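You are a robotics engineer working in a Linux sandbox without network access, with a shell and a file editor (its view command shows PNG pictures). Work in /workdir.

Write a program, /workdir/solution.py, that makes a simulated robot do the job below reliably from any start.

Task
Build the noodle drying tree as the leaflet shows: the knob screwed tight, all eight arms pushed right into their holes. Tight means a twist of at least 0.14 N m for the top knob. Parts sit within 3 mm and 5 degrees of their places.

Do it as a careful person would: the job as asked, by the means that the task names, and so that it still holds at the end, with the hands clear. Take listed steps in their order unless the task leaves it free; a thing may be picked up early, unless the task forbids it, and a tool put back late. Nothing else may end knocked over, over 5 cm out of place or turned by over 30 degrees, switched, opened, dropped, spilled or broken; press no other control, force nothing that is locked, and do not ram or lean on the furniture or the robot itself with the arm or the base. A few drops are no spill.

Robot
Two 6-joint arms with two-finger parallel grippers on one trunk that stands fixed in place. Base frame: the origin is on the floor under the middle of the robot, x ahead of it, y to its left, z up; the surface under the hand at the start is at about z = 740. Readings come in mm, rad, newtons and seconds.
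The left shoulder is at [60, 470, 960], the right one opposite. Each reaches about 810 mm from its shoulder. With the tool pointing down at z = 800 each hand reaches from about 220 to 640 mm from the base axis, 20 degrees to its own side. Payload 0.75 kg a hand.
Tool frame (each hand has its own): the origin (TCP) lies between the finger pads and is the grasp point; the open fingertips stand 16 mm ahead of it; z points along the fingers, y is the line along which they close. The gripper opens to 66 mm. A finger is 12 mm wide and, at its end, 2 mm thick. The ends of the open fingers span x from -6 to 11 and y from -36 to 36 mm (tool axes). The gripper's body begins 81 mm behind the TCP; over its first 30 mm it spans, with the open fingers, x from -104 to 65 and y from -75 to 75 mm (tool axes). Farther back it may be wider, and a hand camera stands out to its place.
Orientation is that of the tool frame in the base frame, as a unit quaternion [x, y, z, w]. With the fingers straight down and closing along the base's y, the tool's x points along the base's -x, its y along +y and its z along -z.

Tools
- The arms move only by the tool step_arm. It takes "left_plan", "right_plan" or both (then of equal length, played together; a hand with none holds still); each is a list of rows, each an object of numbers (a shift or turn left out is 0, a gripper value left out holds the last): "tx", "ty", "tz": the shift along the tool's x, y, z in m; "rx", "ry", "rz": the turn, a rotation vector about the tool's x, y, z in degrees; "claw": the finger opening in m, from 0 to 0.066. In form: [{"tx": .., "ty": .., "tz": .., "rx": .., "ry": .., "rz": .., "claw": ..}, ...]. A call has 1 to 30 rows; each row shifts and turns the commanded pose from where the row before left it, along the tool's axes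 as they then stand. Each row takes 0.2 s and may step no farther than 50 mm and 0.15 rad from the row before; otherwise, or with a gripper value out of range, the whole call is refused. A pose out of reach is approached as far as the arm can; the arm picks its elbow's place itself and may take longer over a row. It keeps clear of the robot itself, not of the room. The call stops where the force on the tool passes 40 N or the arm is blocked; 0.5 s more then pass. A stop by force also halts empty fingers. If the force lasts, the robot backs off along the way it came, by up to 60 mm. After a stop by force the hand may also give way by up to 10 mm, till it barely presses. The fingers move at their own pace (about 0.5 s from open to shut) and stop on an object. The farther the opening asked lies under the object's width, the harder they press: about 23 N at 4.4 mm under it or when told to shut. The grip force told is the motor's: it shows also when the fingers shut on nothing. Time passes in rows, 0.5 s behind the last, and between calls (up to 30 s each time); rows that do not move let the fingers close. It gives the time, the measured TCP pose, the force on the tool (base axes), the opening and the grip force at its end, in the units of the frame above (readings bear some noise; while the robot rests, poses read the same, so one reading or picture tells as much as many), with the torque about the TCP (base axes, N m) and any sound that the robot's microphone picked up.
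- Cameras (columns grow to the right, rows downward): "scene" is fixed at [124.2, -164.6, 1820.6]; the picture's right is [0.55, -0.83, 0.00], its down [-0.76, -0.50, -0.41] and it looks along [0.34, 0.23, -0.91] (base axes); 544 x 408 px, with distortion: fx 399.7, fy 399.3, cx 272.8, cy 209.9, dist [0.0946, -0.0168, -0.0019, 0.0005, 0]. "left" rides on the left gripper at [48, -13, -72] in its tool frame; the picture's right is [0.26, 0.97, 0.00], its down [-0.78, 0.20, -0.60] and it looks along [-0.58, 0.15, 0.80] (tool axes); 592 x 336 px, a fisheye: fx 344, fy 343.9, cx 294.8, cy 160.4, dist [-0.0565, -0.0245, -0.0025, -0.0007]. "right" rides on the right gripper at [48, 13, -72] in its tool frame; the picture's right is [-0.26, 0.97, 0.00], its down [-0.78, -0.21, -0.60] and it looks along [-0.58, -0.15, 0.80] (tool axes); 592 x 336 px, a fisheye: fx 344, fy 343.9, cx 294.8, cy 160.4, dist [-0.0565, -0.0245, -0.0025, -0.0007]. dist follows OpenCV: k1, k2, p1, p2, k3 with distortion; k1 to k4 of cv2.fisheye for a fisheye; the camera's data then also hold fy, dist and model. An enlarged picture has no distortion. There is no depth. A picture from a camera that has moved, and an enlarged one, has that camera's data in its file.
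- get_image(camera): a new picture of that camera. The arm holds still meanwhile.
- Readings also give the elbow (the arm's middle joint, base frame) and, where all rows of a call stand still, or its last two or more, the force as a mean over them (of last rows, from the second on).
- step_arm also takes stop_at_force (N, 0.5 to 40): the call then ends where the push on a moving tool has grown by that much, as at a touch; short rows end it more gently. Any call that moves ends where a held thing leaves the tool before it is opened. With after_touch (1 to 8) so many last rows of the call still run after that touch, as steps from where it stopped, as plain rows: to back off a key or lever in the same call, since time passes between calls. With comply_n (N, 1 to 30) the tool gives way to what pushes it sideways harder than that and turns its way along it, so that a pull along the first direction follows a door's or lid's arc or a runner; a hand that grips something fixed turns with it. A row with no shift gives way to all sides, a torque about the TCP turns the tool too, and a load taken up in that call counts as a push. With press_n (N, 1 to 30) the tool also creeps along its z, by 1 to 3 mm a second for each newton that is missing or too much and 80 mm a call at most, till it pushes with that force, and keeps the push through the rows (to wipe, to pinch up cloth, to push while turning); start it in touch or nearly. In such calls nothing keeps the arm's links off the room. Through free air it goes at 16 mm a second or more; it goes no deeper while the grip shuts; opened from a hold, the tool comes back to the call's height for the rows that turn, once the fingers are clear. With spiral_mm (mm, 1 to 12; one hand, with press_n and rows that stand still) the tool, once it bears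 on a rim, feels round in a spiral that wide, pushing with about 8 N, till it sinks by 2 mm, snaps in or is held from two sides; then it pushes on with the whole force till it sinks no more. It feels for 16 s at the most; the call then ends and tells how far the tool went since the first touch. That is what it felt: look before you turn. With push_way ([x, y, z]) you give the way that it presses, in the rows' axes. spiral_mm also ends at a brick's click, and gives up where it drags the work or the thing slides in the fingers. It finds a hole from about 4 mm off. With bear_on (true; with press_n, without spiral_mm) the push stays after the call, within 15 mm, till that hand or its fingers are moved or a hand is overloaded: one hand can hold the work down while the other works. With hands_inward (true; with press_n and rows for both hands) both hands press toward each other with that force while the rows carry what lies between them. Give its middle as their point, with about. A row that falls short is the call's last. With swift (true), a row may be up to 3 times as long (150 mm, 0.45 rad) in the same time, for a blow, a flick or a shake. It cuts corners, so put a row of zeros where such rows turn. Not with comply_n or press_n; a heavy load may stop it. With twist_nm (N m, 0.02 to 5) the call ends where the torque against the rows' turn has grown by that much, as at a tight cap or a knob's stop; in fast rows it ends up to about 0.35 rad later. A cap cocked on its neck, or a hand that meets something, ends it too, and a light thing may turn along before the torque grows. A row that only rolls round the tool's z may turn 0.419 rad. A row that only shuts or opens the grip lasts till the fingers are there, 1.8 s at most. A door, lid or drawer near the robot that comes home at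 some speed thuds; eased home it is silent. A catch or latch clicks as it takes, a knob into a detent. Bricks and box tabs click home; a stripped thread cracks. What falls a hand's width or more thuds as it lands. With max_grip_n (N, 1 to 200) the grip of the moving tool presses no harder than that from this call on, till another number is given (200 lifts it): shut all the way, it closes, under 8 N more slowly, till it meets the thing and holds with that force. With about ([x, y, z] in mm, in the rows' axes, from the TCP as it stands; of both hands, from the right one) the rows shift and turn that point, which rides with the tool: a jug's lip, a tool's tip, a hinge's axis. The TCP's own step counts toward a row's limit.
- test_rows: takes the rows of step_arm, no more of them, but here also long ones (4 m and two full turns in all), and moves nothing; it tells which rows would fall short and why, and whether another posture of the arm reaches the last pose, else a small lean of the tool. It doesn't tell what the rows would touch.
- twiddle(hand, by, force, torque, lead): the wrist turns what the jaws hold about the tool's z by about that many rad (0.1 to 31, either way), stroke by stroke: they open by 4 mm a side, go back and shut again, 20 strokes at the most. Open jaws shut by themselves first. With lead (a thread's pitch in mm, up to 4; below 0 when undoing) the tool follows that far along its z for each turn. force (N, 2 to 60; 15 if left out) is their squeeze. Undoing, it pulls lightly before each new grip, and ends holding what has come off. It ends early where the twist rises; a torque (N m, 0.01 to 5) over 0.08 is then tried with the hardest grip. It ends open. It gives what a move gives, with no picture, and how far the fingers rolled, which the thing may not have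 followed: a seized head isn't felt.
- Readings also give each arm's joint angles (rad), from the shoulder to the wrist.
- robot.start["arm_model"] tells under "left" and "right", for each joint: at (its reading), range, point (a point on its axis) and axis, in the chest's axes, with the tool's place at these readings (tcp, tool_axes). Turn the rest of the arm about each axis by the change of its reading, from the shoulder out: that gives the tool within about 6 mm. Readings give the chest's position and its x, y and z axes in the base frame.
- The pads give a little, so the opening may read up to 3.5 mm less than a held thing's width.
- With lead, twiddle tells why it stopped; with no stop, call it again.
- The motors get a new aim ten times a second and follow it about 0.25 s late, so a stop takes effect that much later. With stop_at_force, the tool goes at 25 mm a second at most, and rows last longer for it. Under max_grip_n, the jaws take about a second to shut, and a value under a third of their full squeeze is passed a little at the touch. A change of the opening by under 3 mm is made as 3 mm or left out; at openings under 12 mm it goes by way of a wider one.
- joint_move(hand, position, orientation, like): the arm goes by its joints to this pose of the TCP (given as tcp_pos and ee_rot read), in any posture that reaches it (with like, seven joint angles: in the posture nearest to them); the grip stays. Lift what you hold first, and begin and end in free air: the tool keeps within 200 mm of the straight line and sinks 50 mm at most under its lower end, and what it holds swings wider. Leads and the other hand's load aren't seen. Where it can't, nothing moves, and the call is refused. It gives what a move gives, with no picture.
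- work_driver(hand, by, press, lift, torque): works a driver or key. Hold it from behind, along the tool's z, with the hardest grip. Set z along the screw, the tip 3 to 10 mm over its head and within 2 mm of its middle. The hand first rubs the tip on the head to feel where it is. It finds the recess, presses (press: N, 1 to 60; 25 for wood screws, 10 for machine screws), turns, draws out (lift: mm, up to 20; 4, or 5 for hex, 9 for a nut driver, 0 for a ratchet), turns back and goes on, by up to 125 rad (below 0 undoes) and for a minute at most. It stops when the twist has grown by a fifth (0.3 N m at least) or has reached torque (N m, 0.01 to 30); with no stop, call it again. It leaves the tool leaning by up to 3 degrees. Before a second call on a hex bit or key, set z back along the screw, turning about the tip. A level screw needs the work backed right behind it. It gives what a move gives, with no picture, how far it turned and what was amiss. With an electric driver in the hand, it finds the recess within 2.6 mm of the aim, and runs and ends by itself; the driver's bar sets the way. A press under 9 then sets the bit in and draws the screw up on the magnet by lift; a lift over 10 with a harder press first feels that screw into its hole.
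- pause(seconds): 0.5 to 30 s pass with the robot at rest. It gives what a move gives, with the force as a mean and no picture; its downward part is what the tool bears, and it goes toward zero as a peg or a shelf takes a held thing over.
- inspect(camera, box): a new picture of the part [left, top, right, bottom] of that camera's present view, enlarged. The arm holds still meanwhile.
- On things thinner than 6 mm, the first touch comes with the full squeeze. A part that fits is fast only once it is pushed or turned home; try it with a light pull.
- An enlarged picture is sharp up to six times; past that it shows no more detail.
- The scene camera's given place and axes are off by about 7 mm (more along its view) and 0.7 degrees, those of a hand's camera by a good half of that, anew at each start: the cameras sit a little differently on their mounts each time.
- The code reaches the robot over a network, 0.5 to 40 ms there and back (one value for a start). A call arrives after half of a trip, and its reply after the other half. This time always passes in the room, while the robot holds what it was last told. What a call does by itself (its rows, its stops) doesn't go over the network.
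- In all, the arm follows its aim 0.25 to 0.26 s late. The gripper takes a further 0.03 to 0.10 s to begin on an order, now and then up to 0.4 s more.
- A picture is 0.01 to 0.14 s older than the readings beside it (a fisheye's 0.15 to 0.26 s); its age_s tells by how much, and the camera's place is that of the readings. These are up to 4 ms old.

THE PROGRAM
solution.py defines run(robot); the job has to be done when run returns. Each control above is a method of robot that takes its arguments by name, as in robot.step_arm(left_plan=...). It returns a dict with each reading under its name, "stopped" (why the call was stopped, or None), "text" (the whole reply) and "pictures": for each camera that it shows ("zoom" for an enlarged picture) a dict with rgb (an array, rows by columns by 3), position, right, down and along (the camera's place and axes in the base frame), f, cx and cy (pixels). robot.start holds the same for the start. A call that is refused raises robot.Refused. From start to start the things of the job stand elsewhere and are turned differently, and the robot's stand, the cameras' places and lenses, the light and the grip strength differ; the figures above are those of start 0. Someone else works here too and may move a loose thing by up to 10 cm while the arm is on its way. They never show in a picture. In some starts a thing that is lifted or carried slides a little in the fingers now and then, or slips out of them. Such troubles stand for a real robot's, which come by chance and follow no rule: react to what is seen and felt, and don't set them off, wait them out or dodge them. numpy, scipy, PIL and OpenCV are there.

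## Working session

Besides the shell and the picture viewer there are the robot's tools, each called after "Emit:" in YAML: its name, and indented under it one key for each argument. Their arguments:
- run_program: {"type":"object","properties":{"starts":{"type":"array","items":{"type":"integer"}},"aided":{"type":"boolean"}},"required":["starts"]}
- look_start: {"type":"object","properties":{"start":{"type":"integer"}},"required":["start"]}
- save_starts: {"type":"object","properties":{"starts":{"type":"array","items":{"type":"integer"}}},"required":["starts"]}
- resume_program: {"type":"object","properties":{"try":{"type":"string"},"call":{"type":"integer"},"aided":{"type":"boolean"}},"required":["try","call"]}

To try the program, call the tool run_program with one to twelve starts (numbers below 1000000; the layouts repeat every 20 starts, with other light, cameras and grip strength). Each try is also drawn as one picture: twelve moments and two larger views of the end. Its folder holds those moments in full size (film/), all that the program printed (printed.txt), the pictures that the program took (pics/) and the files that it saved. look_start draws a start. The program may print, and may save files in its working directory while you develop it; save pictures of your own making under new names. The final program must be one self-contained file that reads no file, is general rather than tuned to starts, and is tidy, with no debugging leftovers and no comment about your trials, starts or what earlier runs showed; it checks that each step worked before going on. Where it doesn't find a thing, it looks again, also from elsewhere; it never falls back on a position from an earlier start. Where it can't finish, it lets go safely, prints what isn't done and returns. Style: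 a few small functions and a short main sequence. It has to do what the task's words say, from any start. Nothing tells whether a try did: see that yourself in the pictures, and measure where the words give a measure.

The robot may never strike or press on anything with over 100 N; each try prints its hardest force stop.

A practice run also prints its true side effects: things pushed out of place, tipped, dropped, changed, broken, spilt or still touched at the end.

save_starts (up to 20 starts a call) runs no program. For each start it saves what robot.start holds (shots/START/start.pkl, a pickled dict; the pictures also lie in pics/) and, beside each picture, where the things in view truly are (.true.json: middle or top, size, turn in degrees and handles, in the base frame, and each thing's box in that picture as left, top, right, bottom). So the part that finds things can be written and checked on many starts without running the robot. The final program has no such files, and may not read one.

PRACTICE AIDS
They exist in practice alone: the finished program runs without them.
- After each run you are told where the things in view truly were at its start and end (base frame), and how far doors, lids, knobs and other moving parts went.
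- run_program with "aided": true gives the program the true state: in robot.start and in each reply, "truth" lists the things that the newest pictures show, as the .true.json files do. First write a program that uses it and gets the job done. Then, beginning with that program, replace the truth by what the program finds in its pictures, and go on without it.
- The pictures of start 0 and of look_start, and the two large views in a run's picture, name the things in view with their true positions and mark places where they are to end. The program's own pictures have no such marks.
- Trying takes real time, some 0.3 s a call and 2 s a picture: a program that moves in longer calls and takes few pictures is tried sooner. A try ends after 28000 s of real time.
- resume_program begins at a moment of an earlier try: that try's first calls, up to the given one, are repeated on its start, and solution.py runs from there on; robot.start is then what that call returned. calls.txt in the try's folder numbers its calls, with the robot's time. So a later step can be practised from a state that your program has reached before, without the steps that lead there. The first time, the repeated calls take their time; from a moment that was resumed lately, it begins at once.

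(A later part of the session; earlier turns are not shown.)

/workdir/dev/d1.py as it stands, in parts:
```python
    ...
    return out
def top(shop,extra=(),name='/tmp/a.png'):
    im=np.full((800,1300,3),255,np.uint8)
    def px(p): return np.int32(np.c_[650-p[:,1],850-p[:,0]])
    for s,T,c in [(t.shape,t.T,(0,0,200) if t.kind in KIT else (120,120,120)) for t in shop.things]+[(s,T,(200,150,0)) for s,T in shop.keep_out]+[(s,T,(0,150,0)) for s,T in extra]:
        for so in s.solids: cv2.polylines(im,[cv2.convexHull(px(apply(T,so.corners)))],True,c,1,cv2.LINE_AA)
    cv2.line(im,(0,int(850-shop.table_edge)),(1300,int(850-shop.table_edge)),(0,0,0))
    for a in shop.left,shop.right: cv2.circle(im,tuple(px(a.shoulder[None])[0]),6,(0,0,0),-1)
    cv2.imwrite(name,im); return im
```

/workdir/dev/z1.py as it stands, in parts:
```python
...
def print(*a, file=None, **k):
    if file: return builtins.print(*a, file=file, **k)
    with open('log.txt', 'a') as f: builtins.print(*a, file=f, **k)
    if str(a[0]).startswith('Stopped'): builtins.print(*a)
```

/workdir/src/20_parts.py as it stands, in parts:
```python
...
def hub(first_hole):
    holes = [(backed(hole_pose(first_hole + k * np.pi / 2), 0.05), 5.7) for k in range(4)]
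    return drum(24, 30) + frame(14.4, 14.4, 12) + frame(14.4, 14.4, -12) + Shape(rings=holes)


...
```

Emit:
run_program:
  starts: [140,141,143,147,149,151,152,153,155,156,157,159]

```text
start 140: the program ran to its end; ended at 2876 s after 1633 calls; force stops 0; side effects: none; picture: runs/100_start140/film.png
truly, at the start (base frame, mm): weighted tree base middle [566.0, 54.0, 756.0], turned -13.0 degrees; square post middle [538.0, 475.0, 765.0], turned -90.0 degrees; long sleeve middle [599.0, 385.0, 798.0], turned 36.0 degrees; dark hub middle [385.0, 378.0, 757.0], turned -66.0 degrees; short sleeve middle [701.0, 406.0, 755.0], turned 93.0 degrees; red hub middle [394.0, 221.0, 758.0], turned 139.0 degrees; thick washer middle [524.0, 355.0, 752.0], turned -26.0 degrees; dowel arm middle [544.0, -85.0, 762.0], turned 1.0 degrees; dowel arm middle [544.0, -120.0, 762.0], turned 1.0 degrees; dowel arm middle [545.0, -155.0, 762.0], turned 1.0 degrees; dowel arm middle [545.0, -190.0, 762.0], turned 1.0 degrees; dowel arm middle [545.0, -225.0, 762.0], turned 1.0 degrees; dowel arm middle [546.0, -260.0, 762.0], turned 1.0 degrees; dowel arm middle [546.0, -295.0, 762.0], turned 1.0 degrees; dowel arm middle [546.0, -330.0, 762.0], turned 1.0 degrees; top knob middle [505.0, 283.0, 762.0], turned -111.0 degrees
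truly, at the end (base frame, mm): weighted tree base middle [419.0, 79.0, 756.0], turned -12.0 degrees; square post middle [420.0, 79.0, 863.0], turned -102.0 degrees; long sleeve middle [419.0, 79.0, 822.0], turned 93.0 degrees; dark hub middle [420.0, 79.0, 884.0], turned 168.0 degrees; short sleeve middle [420.0, 79.0, 916.0], turned -72.0 degrees; red hub middle [420.0, 79.0, 948.0], turned -100.0 degrees; thick washer middle [421.0, 80.0, 965.0], turned -126.0 degrees; dowel arm middle [500.0, 63.0, 881.0], turned 168.0 degrees; dowel arm middle [436.0, 160.0, 881.0], turned 79.0 degrees; dowel arm middle [404.0, -1.0, 881.0], turned 79.0 degrees; dowel arm middle [340.0, 96.0, 881.0], turned -12.0 degrees; dowel arm middle [489.0, 125.0, 945.0], turned 33.0 degrees; dowel arm middle [466.0, 11.0, 945.0], turned 124.0 degrees; dowel arm middle [375.0, 147.0, 945.0], turned 124.0 degrees; dowel arm middle [353.0, 33.0, 945.0], turned 34.0 degrees; top knob middle [421.0, 79.0, 984.0], turned -126.0 degrees

start 141: the program ran to its end; ended at 2581 s after 1433 calls; force stops 0; side effects: none; picture: runs/100_start141/film.png
truly, at the start (base frame, mm): weighted tree base middle [557.0, 115.0, 756.0], turned -173.0 degrees; square post middle [488.0, 475.0, 765.0], turned -90.0 degrees; long sleeve middle [574.0, 412.0, 798.0], turned -168.0 degrees; dark hub middle [399.0, 364.0, 760.0], turned -109.0 degrees; short sleeve middle [639.0, 273.0, 760.0], turned -178.0 degrees; red hub middle [492.0, 260.0, 760.0], turned 130.0 degrees; thick washer middle [511.0, 378.0, 752.0], turned 111.0 degrees; dowel arm middle [526.0, -69.0, 762.0], turned -11.0 degrees; dowel arm middle [519.0, -103.0, 762.0], turned -11.0 degrees; dowel arm middle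 [513.0, -137.0, 762.0], turned -11.0 degrees; dowel arm middle [506.0, -172.0, 762.0], turned -11.0 degrees; dowel arm middle [499.0, -206.0, 762.0], turned -11.0 degrees; dowel arm middle [492.0, -240.0, 762.0], turned -11.0 degrees; dowel arm middle [485.0, -275.0, 762.0], turned -11.0 degrees; dowel arm middle [479.0, -309.0, 762.0], turned -11.0 degrees; top knob middle [370.0, 142.0, 754.0], turned -24.0 degrees
truly, at the end (base frame, mm): weighted tree base middle [389.0, 102.0, 756.0], turned -176.0 degrees; square post middle [389.0, 101.0, 863.0], turned -85.0 degrees; long sleeve middle [389.0, 101.0, 822.0], turned 65.0 degrees; dark hub middle [389.0, 101.0, 884.0], turned -84.0 degrees; short sleeve middle [390.0, 101.0, 916.0], turned 7.0 degrees; red hub middle [390.0, 101.0, 948.0], turned -173.0 degrees; thick washer middle [390.0, 101.0, 965.0], turned 119.0 degrees; dowel arm middle [470.0, 109.0, 881.0], turned 5.0 degrees; dowel arm middle [398.0, 20.0, 881.0], turned 96.0 degrees; dowel arm middle [382.0, 183.0, 881.0], turned 95.0 degrees; dowel arm middle [308.0, 92.0, 881.0], turned 6.0 degrees; dowel arm middle [457.0, 52.0, 945.0], turned 144.0 degrees; dowel arm middle [439.0, 166.0, 945.0], turned 53.0 degrees; dowel arm middle [341.0, 35.0, 945.0], turned 54.0 degrees; dowel arm middle [323.0, 149.0, 945.0], turned 144.0 degrees; top knob middle [390.0, 101.0, 984.0], turned -174.0 degrees

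start 143: the program ran to its end; ended at 3179 s after 1774 calls; force stops 0; side effects: none; picture: runs/100_start143/film.png
truly, at the start (base frame, mm): weighted tree base middle [444.0, 77.0, 756.0], turned -98.0 degrees; square post middle [437.0, 475.0, 765.0], turned -90.0 degrees; long sleeve middle [544.0, 360.0, 798.0], turned 175.0 degrees; dark hub middle [332.0, 372.0, 760.0], turned 13.0 degrees; short sleeve middle [582.0, 412.0, 760.0], turned 29.0 degrees; red hub middle [334.0, 243.0, 760.0], turned -180.0 degrees; thick washer middle [492.0, 425.0, 752.0], turned 58.0 degrees; dowel arm middle [401.0, -70.0, 762.0], turned 10.0 degrees; dowel arm middle [407.0, -105.0, 762.0], turned 10.0 degrees; dowel arm middle [413.0, -139.0, 762.0], turned 10.0 degrees; dowel arm middle [419.0, -173.0, 762.0], turned 10.0 degrees; dowel arm middle [425.0, -208.0, 762.0], turned 10.0 degrees; dowel arm middle [432.0, -242.0, 762.0], turned 10.0 degrees; dowel arm middle [438.0, -277.0, 762.0], turned 10.0 degrees; dowel arm middle [444.0, -311.0, 762.0], turned 10.0 degrees; top knob middle [452.0, 233.0, 762.0], turned -179.0 degrees
truly, at the end (base frame, mm): weighted tree base middle [346.0, 68.0, 756.0], turned -102.0 degrees; square post middle [346.0, 68.0, 863.0], turned -100.0 degrees; long sleeve middle [346.0, 69.0, 822.0], turned -139.0 degrees; dark hub middle [347.0, 68.0, 884.0], turned 79.0 degrees; short sleeve middle [347.0, 68.0, 916.0], turned -165.0 degrees; red hub middle [347.0, 68.0, 948.0], turned -98.0 degrees; thick washer middle [347.0, 68.0, 965.0], turned -60.0 degrees; dowel arm middle [426.0, 51.0, 881.0], turned -13.0 degrees; dowel arm middle [364.0, 148.0, 881.0], turned -102.0 degrees; dowel arm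 middle [331.0, -12.0, 881.0], turned 79.0 degrees; dowel arm middle [266.0, 83.0, 881.0], turned 170.0 degrees; dowel arm middle [412.0, 118.0, 945.0], turned -143.0 degrees; dowel arm middle [397.0, 4.0, 945.0], turned 129.0 degrees; dowel arm middle [297.0, 135.0, 945.0], turned -54.0 degrees; dowel arm middle [280.0, 19.0, 945.0], turned -143.0 degrees; top knob middle [347.0, 68.0, 984.0], turned 168.0 degrees
Trying again: the dowel or the tree is not seen where it should be.

start 147: the program ran to its end; ended at 3471 s after 1913 calls; force stops 0; side effects: none; picture: runs/100_start147/film.png
truly, at the start (base frame, mm): weighted tree base middle [572.0, -11.0, 756.0], turned 144.0 degrees; square post middle [487.0, 390.0, 765.0], turned -90.0 degrees; long sleeve middle [367.0, 349.0, 798.0], turned 87.0 degrees; dark hub middle [431.0, 260.0, 760.0], turned 168.0 degrees; short sleeve middle [654.0, 261.0, 760.0], turned 123.0 degrees; red hub middle [383.0, 126.0, 759.0], turned 163.0 degrees; thick washer middle [513.0, 324.0, 752.0], turned -22.0 degrees; dowel arm middle [488.0, -175.0, 762.0], turned 1.0 degrees; dowel arm middle [489.0, -210.0, 762.0], turned 1.0 degrees; dowel arm middle [490.0, -245.0, 762.0], turned 1.0 degrees; dowel arm middle [490.0, -280.0, 762.0], turned 1.0 degrees; dowel arm middle [491.0, -315.0, 762.0], turned 1.0 degrees; dowel arm middle [491.0, -350.0, 762.0], turned 1.0 degrees; dowel arm middle [492.0, -385.0, 762.0], turned 1.0 degrees; dowel arm middle [492.0, -420.0, 762.0], turned 1.0 degrees; top knob middle [505.0, 176.0, 762.0], turned 38.0 degrees
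truly, at the end (base frame, mm): weighted tree base middle [360.0, -57.0, 756.0], turned 145.0 degrees; long sleeve middle [361.0, -57.0, 822.0], turned 94.0 degrees; dark hub middle [361.0, -57.0, 884.0], turned 56.0 degrees; short sleeve middle [361.0, -57.0, 916.0], turned 178.0 degrees; red hub middle [362.0, -58.0, 948.0], turned -122.0 degrees; thick washer middle [362.0, -58.0, 965.0], turned -21.0 degrees; dowel arm middle [428.0, -104.0, 881.0], turned 145.0 degrees; dowel arm middle [407.0, 10.0, 881.0], turned 56.0 degrees; dowel arm middle [316.0, -126.0, 881.0], turned 58.0 degrees; dowel arm middle [294.0, -10.0, 881.0], turned 144.0 degrees; dowel arm middle [441.0, -39.0, 945.0], turned 13.0 degrees; dowel arm middle [378.0, -138.0, 945.0], turned -79.0 degrees; dowel arm middle [346.0, 25.0, 945.0], turned -80.0 degrees; dowel arm middle [282.0, -76.0, 945.0], turned 13.0 degrees; top knob middle [362.0, -58.0, 984.0], turned -57.0 degrees
Trying again: the dark hub is no longer where it was.

start 149: the program ran to its end; ended at 3189 s after 1746 calls; force stops 0; side effects: none; picture: runs/100_start149/film.png
truly, at the start (base frame, mm): weighted tree base middle [474.0, 14.0, 756.0], turned -169.0 degrees; square post middle [438.0, 425.0, 765.0], turned -90.0 degrees; long sleeve middle [445.0, 352.0, 798.0], turned 40.0 degrees; dark hub middle [353.0, 361.0, 760.0], turned -132.0 degrees; short sleeve middle [567.0, 152.0, 764.0], turned -17.0 degrees; red hub middle [389.0, 160.0, 759.0], turned 128.0 degrees; thick washer middle [522.0, 352.0, 752.0], turned -40.0 degrees; dowel arm middle [390.0, -121.0, 762.0], turned 3.0 degrees; dowel arm middle [392.0, -155.0, 762.0], turned 3.0 degrees; dowel arm middle [393.0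, -190.0, 762.0], turned 3.0 degrees; dowel arm middle [395.0, -225.0, 762.0], turned 3.0 degrees; dowel arm middle [397.0, -260.0, 762.0], turned 3.0 degrees; dowel arm middle [398.0, -295.0, 762.0], turned 3.0 degrees; dowel arm middle [400.0, -330.0, 762.0], turned 3.0 degrees; dowel arm middle [401.0, -365.0, 762.0], turned 3.0 degrees; top knob middle [450.0, 265.0, 762.0], turned 103.0 degrees
truly, at the end (base frame, mm): weighted tree base middle [325.0, 12.0, 756.0], turned -165.0 degrees; long sleeve middle [325.0, 12.0, 822.0], turned -78.0 degrees; dark hub middle [326.0, 11.0, 884.0], turned 104.0 degrees; short sleeve middle [326.0, 11.0, 916.0], turned 41.0 degrees; red hub middle [326.0, 11.0, 948.0], turned -163.0 degrees; thick washer middle [326.0, 12.0, 965.0], turned -39.0 degrees; dowel arm middle [405.0, 32.0, 881.0], turned 15.0 degrees; dowel arm middle [346.0, -68.0, 881.0], turned -75.0 degrees; dowel arm middle [306.0, 91.0, 881.0], turned -75.0 degrees; dowel arm middle [246.0, -7.0, 881.0], turned -167.0 degrees; dowel arm middle [400.0, -25.0, 945.0], turned -26.0 degrees; dowel arm middle [363.0, 86.0, 945.0], turned -115.0 degrees; dowel arm middle [290.0, -62.0, 945.0], turned -115.0 degrees; dowel arm middle [252.0, 48.0, 945.0], turned 154.0 degrees; top knob middle [326.0, 11.0, 984.0], turned 89.0 degrees

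start 151: the program ran to its end; ended at 2772 s after 1529 calls; force stops 0; side effects: none; picture: runs/100_start151/film.png
truly, at the start (base frame, mm): weighted tree base middle [458.0, 3.0, 756.0], turned 98.0 degrees; square post middle [363.0, 413.0, 765.0], turned -82.0 degrees; long sleeve middle [470.0, 351.0, 798.0], turned -82.0 degrees; dark hub middle [285.0, 291.0, 760.0], turned 13.0 degrees; short sleeve middle [621.0, 192.0, 760.0], turned -71.0 degrees; red hub middle [279.0, 163.0, 760.0], turned 96.0 degrees; thick washer middle [419.0, 300.0, 752.0], turned -5.0 degrees; dowel arm middle [378.0, -121.0, 762.0], turned 0.0 degrees; dowel arm middle [378.0, -156.0, 762.0], turned 0.0 degrees; dowel arm middle [379.0, -191.0, 762.0], turned 0.0 degrees; dowel arm middle [379.0, -226.0, 762.0], turned 0.0 degrees; dowel arm middle [379.0, -261.0, 762.0], turned 0.0 degrees; dowel arm middle [379.0, -296.0, 762.0], turned 0.0 degrees; dowel arm middle [379.0, -331.0, 762.0], turned 0.0 degrees; dowel arm middle [380.0, -366.0, 762.0], turned 0.0 degrees; top knob middle [367.0, 182.0, 762.0], turned 47.0 degrees
truly, at the end (base frame, mm): weighted tree base middle [343.0, 32.0, 756.0], turned 100.0 degrees; square post middle [343.0, 31.0, 863.0], turned -169.0 degrees; long sleeve middle [344.0, 31.0, 822.0], turned -38.0 degrees; dark hub middle [343.0, 31.0, 884.0], turned 100.0 degrees; short sleeve middle [343.0, 31.0, 916.0], turned 136.0 degrees; red hub middle [343.0, 30.0, 948.0], turned -168.0 degrees; thick washer middle [344.0, 30.0, 965.0], turned -127.0 degrees; dowel arm middle [424.0, 43.0, 881.0], turned 8.0 degrees; dowel arm middle [359.0, -49.0, 881.0], turned -79.0 degrees; dowel arm middle [329.0,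 112.0, 881.0], turned -81.0 degrees; dowel arm middle [263.0, 16.0, 881.0], turned -169.0 degrees; dowel arm middle [413.0, -12.0, 945.0], turned -31.0 degrees; dowel arm middle [387.0, 100.0, 945.0], turned -122.0 degrees; dowel arm middle [300.0, -40.0, 945.0], turned -121.0 degrees; dowel arm middle [273.0, 72.0, 945.0], turned 150.0 degrees; top knob middle [343.0, 30.0, 984.0], turned 51.0 degrees

start 152: the program ran to its end; ended at 2675 s after 1495 calls; force stops 0; side effects: none; picture: runs/100_start152/film.png
truly, at the start (base frame, mm): weighted tree base middle [586.0, 36.0, 756.0], turned -167.0 degrees; square post middle [489.0, 414.0, 765.0], turned -92.0 degrees; long sleeve middle [442.0, 477.0, 790.0], turned -80.0 degrees; dark hub middle [418.0, 351.0, 760.0], turned -178.0 degrees; short sleeve middle [715.0, 238.0, 760.0], turned 148.0 degrees; red hub middle [355.0, 238.0, 760.0], turned 177.0 degrees; thick washer middle [571.0, 349.0, 752.0], turned 20.0 degrees; dowel arm middle [466.0, -136.0, 762.0], turned -13.0 degrees; dowel arm middle [458.0, -171.0, 762.0], turned -13.0 degrees; dowel arm middle [450.0, -205.0, 762.0], turned -13.0 degrees; dowel arm middle [442.0, -239.0, 762.0], turned -13.0 degrees; dowel arm middle [435.0, -273.0, 762.0], turned -13.0 degrees; dowel arm middle [427.0, -307.0, 762.0], turned -13.0 degrees; dowel arm middle [419.0, -341.0, 762.0], turned -13.0 degrees; dowel arm middle [411.0, -375.0, 762.0], turned -13.0 degrees; top knob middle [428.0, 208.0, 762.0], turned -165.0 degrees
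truly, at the end (base frame, mm): weighted tree base middle [368.0, 50.0, 756.0], turned -163.0 degrees; long sleeve middle [368.0, 50.0, 822.0], turned 148.0 degrees; dark hub middle [369.0, 50.0, 884.0], turned -163.0 degrees; short sleeve middle [369.0, 50.0, 916.0], turned 30.0 degrees; red hub middle [369.0, 50.0, 948.0], turned -69.0 degrees; thick washer middle [369.0, 51.0, 965.0], turned 8.0 degrees; dowel arm middle [447.0, 74.0, 881.0], turned 17.0 degrees; dowel arm middle [393.0, -28.0, 881.0], turned 107.0 degrees; dowel arm middle [345.0, 129.0, 881.0], turned -73.0 degrees; dowel arm middle [290.0, 26.0, 881.0], turned -163.0 degrees; dowel arm middle [444.0, 18.0, 945.0], turned -24.0 degrees; dowel arm middle [403.0, 125.0, 945.0], turned -114.0 degrees; dowel arm middle [335.0, -24.0, 945.0], turned -114.0 degrees; dowel arm middle [293.0, 84.0, 945.0], turned 157.0 degrees; top knob middle [369.0, 50.0, 984.0], turned 168.0 degrees

start 153: the program ran to its end; ended at 2763 s after 1562 calls; force stops 0; side effects: none; picture: runs/100_start153/film.png
truly, at the start (base frame, mm): weighted tree base middle [497.0, 37.0, 756.0], turned 91.0 degrees; square post middle [500.0, 427.0, 765.0], turned -90.0 degrees; long sleeve middle [613.0, 328.0, 798.0], turned -35.0 degrees; dark hub middle [370.0, 340.0, 760.0], turned -125.0 degrees; short sleeve middle [568.0, 244.0, 768.0], turned 93.0 degrees; red hub middle [404.0, 171.0, 760.0], turned -166.0 degrees; thick washer middle [526.0, 306.0, 752.0], turned 113.0 degrees; dowel arm middle [447.0, -129.0, 762.0], turned -10.0 degrees; dowel arm middle [441.0, -164.0, 762.0], turned -10.0 degrees; dowel arm middle [435.0, -198.0, 762.0], turned -10.0 degrees; dowel arm middle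 [429.0, -233.0, 762.0], turned -10.0 degrees; dowel arm middle [423.0, -267.0, 762.0], turned -10.0 degrees; dowel arm middle [417.0, -302.0, 762.0], turned -10.0 degrees; dowel arm middle [411.0, -336.0, 762.0], turned -10.0 degrees; dowel arm middle [405.0, -371.0, 762.0], turned -10.0 degrees; top knob middle [519.0, 189.0, 762.0], turned -77.0 degrees
truly, at the end (base frame, mm): weighted tree base middle [359.0, 34.0, 756.0], turned 87.0 degrees; long sleeve middle [359.0, 33.0, 822.0], turned 3.0 degrees; dark hub middle [359.0, 34.0, 884.0], turned -93.0 degrees; short sleeve middle [360.0, 34.0, 916.0], turned 79.0 degrees; red hub middle [360.0, 34.0, 948.0], turned -91.0 degrees; thick washer middle [359.0, 34.0, 965.0], turned 18.0 degrees; dowel arm middle [441.0, 30.0, 881.0], turned -3.0 degrees; dowel arm middle [365.0, 116.0, 881.0], turned 86.0 degrees; dowel arm middle [355.0, -48.0, 881.0], turned -93.0 degrees; dowel arm middle [277.0, 38.0, 881.0], turned 177.0 degrees; dowel arm middle [419.0, 91.0, 945.0], turned -136.0 degrees; dowel arm middle [417.0, -26.0, 945.0], turned -46.0 degrees; dowel arm middle [302.0, 92.0, 945.0], turned 135.0 degrees; dowel arm middle [301.0, -24.0, 945.0], turned -136.0 degrees; top knob middle [360.0, 34.0, 984.0], turned -79.0 degrees
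Trying again: out of reach for the right arm.

start 155: the program ran to its end; ended at 2697 s after 1512 calls; force stops 0; side effects: none; picture: runs/100_start155/film.png
truly, at the start (base frame, mm): weighted tree base middle [427.0, 35.0, 756.0], turned -121.0 degrees; square post middle [445.0, 419.0, 765.0], turned -90.0 degrees; long sleeve middle [529.0, 340.0, 798.0], turned -138.0 degrees; dark hub middle [363.0, 329.0, 760.0], turned -90.0 degrees; short sleeve middle [649.0, 157.0, 760.0], turned 171.0 degrees; red hub middle [372.0, 248.0, 760.0], turned -105.0 degrees; thick washer middle [345.0, 468.0, 749.0], turned -95.0 degrees; dowel arm middle [379.0, -135.0, 762.0], turned 4.0 degrees; dowel arm middle [381.0, -170.0, 762.0], turned 4.0 degrees; dowel arm middle [383.0, -205.0, 762.0], turned 4.0 degrees; dowel arm middle [386.0, -239.0, 762.0], turned 4.0 degrees; dowel arm middle [388.0, -274.0, 762.0], turned 4.0 degrees; dowel arm middle [391.0, -309.0, 762.0], turned 4.0 degrees; dowel arm middle [393.0, -344.0, 762.0], turned 4.0 degrees; dowel arm middle [396.0, -379.0, 762.0], turned 4.0 degrees; top knob middle [480.0, 215.0, 762.0], turned 175.0 degrees
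truly, at the end (base frame, mm): weighted tree base middle [343.0, 46.0, 756.0], turned -127.0 degrees; square post middle [343.0, 46.0, 863.0], turned -126.0 degrees; long sleeve middle [343.0, 46.0, 822.0], turned -106.0 degrees; dark hub middle [344.0, 46.0, 884.0], turned -38.0 degrees; short sleeve middle [344.0, 45.0, 916.0], turned -117.0 degrees; red hub middle [344.0, 45.0, 948.0], turned 145.0 degrees; thick washer middle [344.0, 45.0, 965.0], turned 101.0 degrees; dowel arm middle [408.0, -5.0, 881.0], turned -38.0 degrees; dowel arm middle [394.0, 110.0, 881.0], turned -128.0 degrees; dowel arm middle [292.0, -18.0, 881.0], turned -130.0 degrees; dowel arm middle [280.0, 97.0, 881.0], turned 141.0 degrees; dowel arm middle [425.0, 60.0, 945.0], turned 10.0 degrees; dowel arm middle [358.0, -35.0, 945.0], turned -80.0 degrees; dowel arm middle [331.0, 126.0, 945.0], turned 99.0 degrees; dowel arm middle [263.0, 31.0, 945.0], turned -170.0 degrees; top knob middle [344.0, 45.0, 984.0], turned 164.0 degrees
Trying again: the knob did not go in.
Trying again: the knob did not go in.

start 156: the program ran to its end; ended at 2814 s after 1571 calls; force stops 0; side effects: none; picture: runs/100_start156/film.png
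truly, at the start (base frame, mm): weighted tree base middle [499.0, 37.0, 756.0], turned 59.0 degrees; square post middle [488.0, 425.0, 765.0], turned -90.0 degrees; long sleeve middle [496.0, 473.0, 790.0], turned -175.0 degrees; dark hub middle [568.0, 373.0, 760.0], turned 178.0 degrees; short sleeve middle [664.0, 207.0, 760.0], turned -12.0 degrees; red hub middle [534.0, 221.0, 760.0], turned -34.0 degrees; thick washer middle [380.0, 365.0, 752.0], turned -95.0 degrees; dowel arm middle [509.0, -129.0, 762.0], turned -5.0 degrees; dowel arm middle [506.0, -164.0, 762.0], turned -5.0 degrees; dowel arm middle [503.0, -199.0, 762.0], turned -5.0 degrees; dowel arm middle [500.0, -234.0, 762.0], turned -5.0 degrees; dowel arm middle [498.0, -269.0, 762.0], turned -5.0 degrees; dowel arm middle [495.0, -304.0, 762.0], turned -5.0 degrees; dowel arm middle [492.0, -338.0, 762.0], turned -5.0 degrees; dowel arm middle [489.0, -373.0, 762.0], turned -5.0 degrees; top knob middle [304.0, 111.0, 754.0], turned -18.0 degrees
truly, at the end (base frame, mm): weighted tree base middle [388.0, 60.0, 756.0], turned 57.0 degrees; long sleeve middle [388.0, 60.0, 822.0], turned -151.0 degrees; dark hub middle [388.0, 60.0, 884.0], turned 148.0 degrees; short sleeve middle [388.0, 60.0, 916.0], turned -160.0 degrees; red hub middle [388.0, 60.0, 948.0], turned -122.0 degrees; thick washer middle [388.0, 60.0, 965.0], turned 156.0 degrees; dowel arm middle [457.0, 16.0, 881.0], turned 148.0 degrees; dowel arm middle [431.0, 129.0, 881.0], turned 58.0 degrees; dowel arm middle [344.0, -9.0, 881.0], turned 58.0 degrees; dowel arm middle [320.0, 105.0, 881.0], turned 146.0 degrees; dowel arm middle [468.0, 77.0, 945.0], turned 12.0 degrees; dowel arm middle [407.0, -20.0, 945.0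], turned 104.0 degrees; dowel arm middle [372.0, 140.0, 945.0], turned -79.0 degrees; dowel arm middle [308.0, 43.0, 945.0], turned -168.0 degrees; top knob middle [388.0, 60.0, 984.0], turned 153.0 degrees
Trying again: the left arm refused: it found no way there; nothing moved.
Trying again: the fingers did not close on the washer.

start 157: the program ran to its end; ended at 2710 s after 1523 calls; force stops 0; side effects: none; picture: runs/100_start157/film.png
truly, at the start (base frame, mm): weighted tree base middle [508.0, 78.0, 756.0], turned 1.0 degrees; square post middle [538.0, 475.0, 765.0], turned -90.0 degrees; long sleeve middle [637.0, 431.0, 798.0], turned 168.0 degrees; dark hub middle [394.0, 413.0, 758.0], turned -134.0 degrees; short sleeve middle [717.0, 351.0, 760.0], turned 75.0 degrees; red hub middle [436.0, 217.0, 760.0], turned 138.0 degrees; thick washer middle [557.0, 363.0, 752.0], turned 14.0 degrees; dowel arm middle [539.0, -72.0, 762.0], turned 4.0 degrees; dowel arm middle [542.0, -107.0, 762.0], turned 4.0 degrees; dowel arm middle [544.0, -142.0, 762.0], turned 4.0 degrees; dowel arm middle [547.0, -177.0, 762.0], turned 4.0 degrees; dowel arm middle [549.0, -212.0, 762.0], turned 4.0 degrees; dowel arm middle [551.0, -247.0, 762.0], turned 4.0 degrees; dowel arm middle [554.0, -282.0, 762.0], turned 4.0 degrees; dowel arm middle [556.0, -317.0, 762.0], turned 4.0 degrees; top knob middle [567.0, 310.0, 762.0], turned -4.0 degrees
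truly, at the end (base frame, mm): weighted tree base middle [460.0, 123.0, 756.0], turned 2.0 degrees; long sleeve middle [461.0, 123.0, 822.0], turned 47.0 degrees; dark hub middle [461.0, 123.0, 884.0], turned -88.0 degrees; short sleeve middle [461.0, 123.0, 916.0], turned 137.0 degrees; red hub middle [461.0, 122.0, 948.0], turned -86.0 degrees; thick washer middle [461.0, 122.0, 965.0], turned 11.0 degrees; dowel arm middle [542.0, 126.0, 881.0], turned 3.0 degrees; dowel arm middle [464.0, 41.0, 881.0], turned 92.0 degrees; dowel arm middle [458.0, 205.0, 881.0], turned 92.0 degrees; dowel arm middle [379.0, 121.0, 881.0], turned 2.0 degrees; dowel arm middle [523.0, 69.0, 945.0], turned 139.0 degrees; dowel arm middle [515.0, 184.0, 945.0], turned 49.0 degrees; dowel arm middle [408.0, 60.0, 945.0], turned 50.0 degrees; dowel arm middle [400.0, 176.0, 945.0], turned 138.0 degrees; top knob middle [461.0, 123.0, 984.0], turned -28.0 degrees
Trying again: the dowel did not go in.

start 159: the program ran to its end; ended at 2865 s after 1611 calls; force stops 0; side effects: none; picture: runs/100_start159/film.png
truly, at the start (base frame, mm): weighted tree base middle [445.0, -42.0, 756.0], turned -19.0 degrees; square post middle [438.0, 375.0, 765.0], turned -90.0 degrees; long sleeve middle [553.0, 258.0, 798.0], turned -135.0 degrees; dark hub middle [355.0, 285.0, 760.0], turned -90.0 degrees; short sleeve middle [583.0, 201.0, 760.0], turned 165.0 degrees; red hub middle [322.0, 185.0, 760.0], turned -90.0 degrees; thick washer middle [509.0, 425.0, 744.0], turned 177.0 degrees; dowel arm middle [437.0, -179.0, 762.0], turned 0.0 degrees; dowel arm middle [437.0, -214.0, 762.0], turned 0.0 degrees; dowel arm middle [437.0, -249.0, 762.0], turned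 0.0 degrees; dowel arm middle [437.0, -284.0, 762.0], turned 0.0 degrees; dowel arm middle [437.0, -319.0, 762.0], turned 0.0 degrees; dowel arm middle [437.0, -354.0, 762.0], turned 0.0 degrees; dowel arm middle [437.0, -389.0, 762.0], turned 0.0 degrees; dowel arm middle [437.0, -424.0, 762.0], turned 0.0 degrees; top knob middle [473.0, 146.0, 762.0], turned -90.0 degrees
truly, at the end (base frame, mm): weighted tree base middle [346.0, -50.0, 756.0], turned -22.0 degrees; long sleeve middle [346.0, -50.0, 822.0], turned 120.0 degrees; dark hub middle [346.0, -51.0, 884.0], turned -113.0 degrees; short sleeve middle [346.0, -51.0, 916.0], turned 9.0 degrees; red hub middle [347.0, -51.0, 948.0], turned 160.0 degrees; thick washer middle [347.0, -51.0, 965.0], turned 84.0 degrees; dowel arm middle [421.0, -84.0, 881.0], turned -25.0 degrees; dowel arm middle [379.0, 24.0, 881.0], turned 66.0 degrees; dowel arm middle [315.0, -126.0, 881.0], turned 67.0 degrees; dowel arm middle [271.0, -18.0, 881.0], turned 156.0 degrees; dowel arm middle [421.0, -14.0, 945.0], turned 26.0 degrees; dowel arm middle [383.0, -124.0, 945.0], turned -63.0 degrees; dowel arm middle [311.0, 22.0, 945.0], turned 116.0 degrees; dowel arm middle [273.0, -87.0, 945.0], turned -154.0 degrees; top knob middle [347.0, -51.0, 984.0], turned 168.0 degrees
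Trying again: the fingers did not close on the washer.
```

```bash
cd /workdir; ls runs/100_start140 runs/100_start140/film; cat > /tmp/chk.py <<'EOF'
import numpy as np
# base xy yaw | dark hub xy yaw | red hub xy yaw | knob xyz | 4 dark dowels (x y yaw) | 4 red dowels
R={
140:((419,79,-12),(420,79,168),(420,79,-100),(421,79,984),[(500,63,168),(436,160,79),(404,-1,79),(340,96,-12)],[(489,125,33),(466,11,124),(375,147,124),(353,33,34)]),
141:((389,102,-176),(389,101,-84),(390,101,-173),(390,101,984),[(470,109,5),(398,20,96),(382,183,95),(308,92,6)],[(457,52,144),(439,166,53),(341,35,54),(323,149,144)]),
143:((346,68,-102),(347,68,79),(347,68,-98),(347,68,984),[(426,51,-13),(364,148,-102),(331,-12,79),(266,83,170)],[(412,118,-143),(397,4,129),(297,135,-54),(280,19,-143)]),
147:((360,-57,145),(361,-57,56),(362,-58,-122),(362,-58,984),[(428,-104,145),(407,10,56),(316,-126,58),(294,-10,144)],[(441,-39,13),(378,-138,-79),(346,25,-80),(282,-76,13)]),
149:((325,12,-165),(326,11,104),(326,11,-163),(326,11,984),[(405,32,15),(346,-68,-75),(306,91,-75),(246,-7,-167)],[(400,-25,-26),(363,86,-115),(290,-62,-115),(252,48,154)]),
151:((343,32,100),(343,31,100),(343,30,-168),(343,30,984),[(424,43,8),(359,-49,-79),(329,112,-81),(263,16,-169)],[(413,-12,-31),(387,100,-122),(300,-40,-121),(273,72,150)]),
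152:((368,50,-163),(369,50,-163),(369,50,-69),(369,50,984),[(447,74,17),(393,-28,107),(345,129,-73),(290,26,-163)],[(444,18,-24),(403,125,-114),(335,-24,-114),(293,84,157)]),
153:((359,34,87),(359,34,-93),(360,34,-91),(360,34,984),[(441,30,-3),(365,116,86),(355,-48,-93),(277,38,177)],[(419,91,-136),(417,-26,-46),(302,92,135),(301,-24,-136)]),
155:((343,46,-127),(344,46,-38),(344,45,145),(344,45,984),[(408,-5,-38),(394,110,-128),(292,-18,-130),(280,97,141)],[(425,60,10),(358,-35,-80),(331,126,99),(263,31,-170)]),
156:((388,60,57),(388,60,148),(388,60,-122),(388,60,984),[(457,16,148),(431,129,58),(344,-9,58),(320,105,146)],[(468,77,12),(407,-20,104),(372,140,-79),(308,43,-168)]),
157:((460,123,2),(461,123,-88),(461,122,-86),(461,123,984),[(542,126,3),(464,41,92),(458,205,92),(379,121,2)],[(523,69,139),(515,184,49),(408,60,50),(400,176,138)]),
159:((346,-50,-22),(346,-51,-113),(347,-51,160),(347,-51,984),[(421,-84,-25),(379,24,66),(315,-126,67),(271,-18,156)],[(421,-14,26),(383,-124,-63),(311,22,116),(273,-87,-154)])}
w=lambda a:(a+45)%90-45
for s,(b,d,r,k,D,Rr) in R.items():
    out=[];side=[];ang=[]
    for hub,ds,off in((d,D,0),(r,Rr,45)):
        for x,y,a in ds:
            v=np.array([x-hub[0],y-hub[1]]); out.append(np.hypot(*v)-82); side.append(82*np.radians(w(np.degrees(np.arctan2(v[1],v[0]))-hub[2]-off))); ang.append(w(a-hub[2]-off))
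    print(s,'arms out of seat max %.1f mm'%max(out),'sideways max %.1f mm'%np.abs(side).max(),'turn max %d deg'%np.abs(ang).max(),'| hub yaw to base',w(d[2]-b[2]),w(r[2]-b[2]),'| knob off axis %.1f'%np.hypot(k[0]-b[0],k[1]-b[1]))
EOF
python3 /tmp/chk.py; grep -h screwed runs/099_*/log.txt; grep -h "roll" runs/099_start122/moves.txt | cut -c1-170 | tail -14; tail -3 runs/100_start140/calls.txt
```

```text
runs/100_start140:
calls.txt
film
film.png
pics
printed.txt
solution.py

runs/100_start140/film:
00_0s.png
01_52s.png
02_148s.png
03_259s.png
04_404s.png
05_775s.png
06_957s.png
07_1313s.png
08_1618s.png
09_1997s.png
10_2725s.png
11_2876s.png
140 arms out of seat max 0.9 mm sideways max 2.2 mm turn max 2 deg | hub yaw to base 0 2 | knob off axis 2.0
141 arms out of seat max 1.0 mm sideways max 3.4 mm turn max 2 deg | hub yaw to base 2 3 | knob off axis 1.4
143 arms out of seat max 1.6 mm sideways max 1.6 mm turn max 2 deg | hub yaw to base 1 4 | knob off axis 1.0
147 arms out of seat max 2.5 mm sideways max 3.0 mm turn max 3 deg | hub yaw to base 1 3 | knob off axis 2.2
149 arms out of seat max 1.6 mm sideways max 2.9 mm turn max 3 deg | hub yaw to base -1 2 | knob off axis 1.4
151 arms out of seat max 0.7 mm sideways max 2.9 mm turn max 3 deg | hub yaw to base 0 2 | knob off axis 2.0
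152 arms out of seat max 1.3 mm sideways max 1.3 mm turn max 1 deg | hub yaw to base 0 4 | knob off axis 1.0
153 arms out of seat max 0.8 mm sideways max 1.7 mm turn max 1 deg | hub yaw to base 0 2 | knob off axis 1.0
155 arms out of seat max 0.5 mm sideways max 1.6 mm turn max 2 deg | hub yaw to base -1 2 | knob off axis 1.4
156 arms out of seat max 0.2 mm sideways max 2.4 mm turn max 2 deg | hub yaw to base 1 1 | knob off axis 0.0
157 arms out of seat max 0.2 mm sideways max 0.9 mm turn max 1 deg | hub yaw to base 0 2 | knob off axis 1.0
159 arms out of seat max 0.7 mm sideways max 2.2 mm turn max 2 deg | hub yaw to base -1 2 | knob off axis 1.4
     screwed [0.03 0.08 0.28] [340.32 -44.24 993.46]
     screwed [-0.18  0.    0.28] [348.29  71.39 993.77]
     screwed [-0.14  0.15  0.28] [382.55 -68.48 993.1 ]
     screwed [-0.32 -0.25  0.26] [383.88 105.65 994.2 ]
     screwed [-0.11  0.11  0.26] [364.28 -59.61 992.6 ]
     screwed [ 0.2  -0.01  0.33] [375.71 -78.6  992.22]
     screwed [0.3  0.23 0.29] [353.91  61.48 993.82]
     screwed [0.02 0.16 0.28] [358.15  48.23 993.59]
     screwed [-0.11 -0.16  0.29] [389.16  60.02 992.29]
     screwed [0.31 0.16 0.27] [391.8   58.86 994.09]
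     screwed [-0.2  -0.21  0.29] [386.78  59.02 993.74]
653 r roll -2.60 -> -2.59 None moved [-0.7 -0.4  0.7] F [-3.8 -4.9  0.3] M [ 0.29 -0.02  0.11]
655 r roll 2.60 -> 2.59 None moved [0.3 0.4 0.9] F [ 6.8 12.5  5.5] M [-0.21  0.16  0.01]
663 r roll -2.60 -> -2.59 None moved [ 0.1 -0.   0.7] F [3.7 6.7 3.8] M [-0.38  0.13  0.02]
665 r roll 2.60 -> 2.59 None moved [-0.3 -0.3  0.2] F [1.2 1.4 0.8] M [-0.31  0.06  0.  ]
676 r roll -2.60 -> -2.59 None moved [0.  0.  0.1] F [ 7.1 10.   4.8] M [-0.36  0.12  0.03]
678 r roll 2.60 -> 2.59 None moved [ 0.2  0.2 -0.4] F [ 9.  14.1  5.3] M [-0.31  0.05  0.01]
687 r roll -2.60 -> -2.59 None moved [-0.7 -0.2  0.1] F [-2.5 -4.2  0.1] M [0.16 0.02 0.05]
689 r roll 2.60 -> 2.59 None moved [ 1.2  0.3 -0.4] F [2.7 5.2 1.3] M [ 0.1  -0.01 -0.02]
696 r roll -2.60 -> -2.01 stopped in row 20 (right hand): the torque grew by the amount asked; the commanded pose is now the measured one moved [-0.1  0.3  0.3] F [-0.2  
697 r roll -2.05 -> -2.04 None moved [-0.   0.1 -0.5] F [ 7.3 10.5  4.7] M [-0.19  0.24  0.05]
699 r roll -2.09 -> -2.08 None moved [ 0.   0.  -0.1] F [6.1 9.3 3.7] M [-0.15  0.21  0.05]
701 r roll -2.13 -> -2.11 None moved [0. 0. 0.] F [5.8 8.8 4.3] M [-0.17  0.2   0.23]
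703 r roll -2.17 -> -2.15 None moved [-0.1 -0.  -0. ] F [6.7 8.9 4.5] M [-0.14  0.22  0.25]
705 r roll -2.21 -> -2.18 None moved [0. 0. 0.] F [-0.8 -1.9  0.2] M [0.07 0.1  0.26]
1631 2866.5 s inspect
1632 2869.7 s joint_move
1633 2875.5 s step_arm
```

View /workdir/runs/100_start156/film.png

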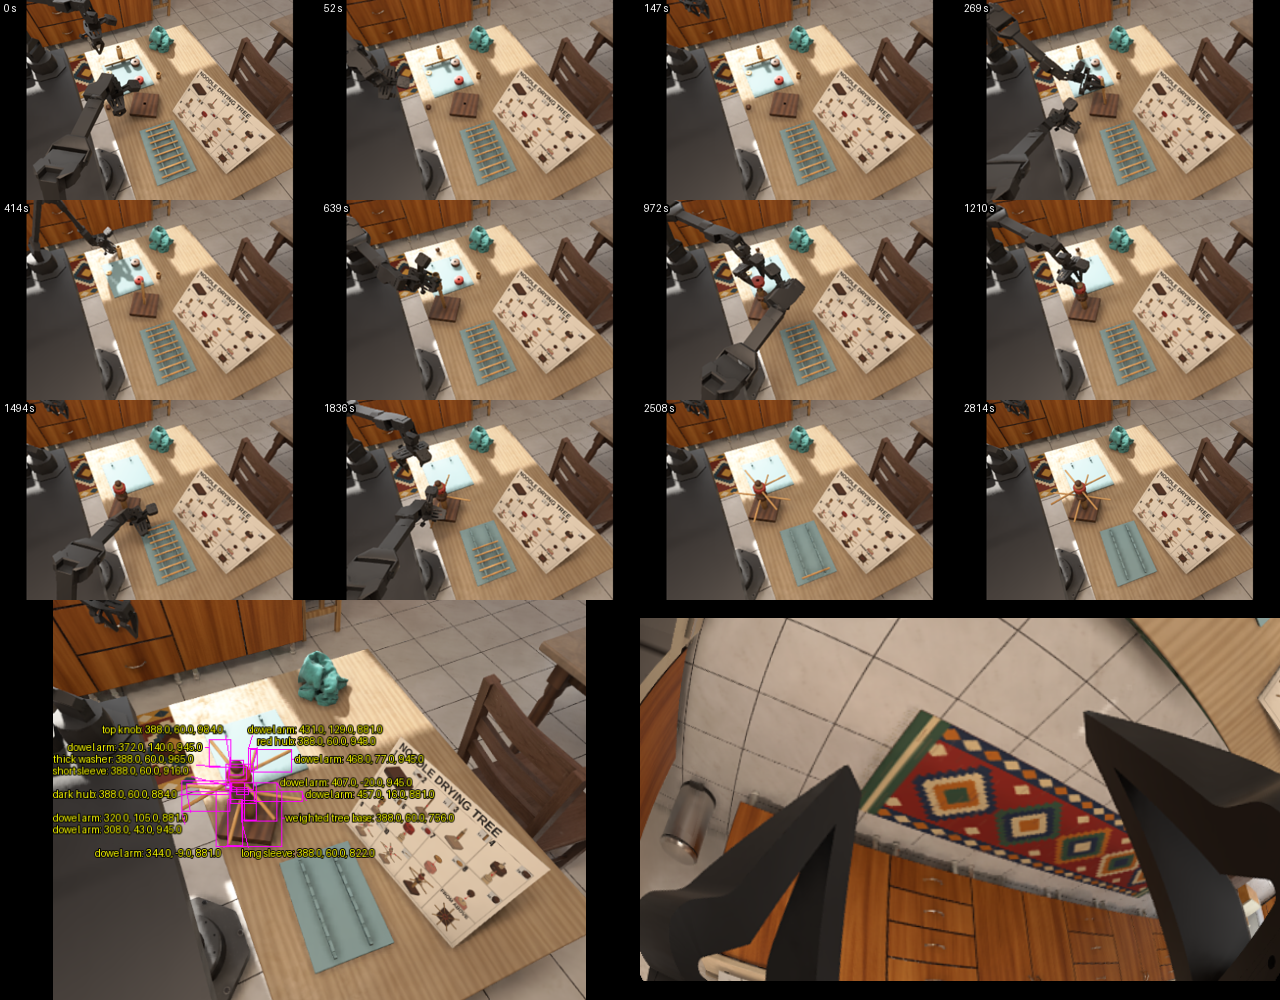

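```bash
cd /workdir; cmp solution.py runs/100_start140/solution.py && echo same; python3 - <<'EOF'
import cv2,glob,numpy as np
ims=[]
for d in sorted(glob.glob('/workdir/runs/100_start*')):
    f=sorted(glob.glob(d+'/film/*.png'))[-1]; im=cv2.imread(f); h,w=im.shape[:2]
    im=cv2.resize(im[int(.12*h):int(.82*h),int(.08*w):int(.68*w)],(400,350),interpolation=cv2.INTER_CUBIC); cv2.putText(im,d[-3:],(5,22),0,0.8,(0,255,255),2); ims.append(im)
cv2.imwrite('/tmp/a.png',np.vstack([np.hstack(ims[k:k+4]) for k in (0,4,8)]))
EOF
```

```text
same
```

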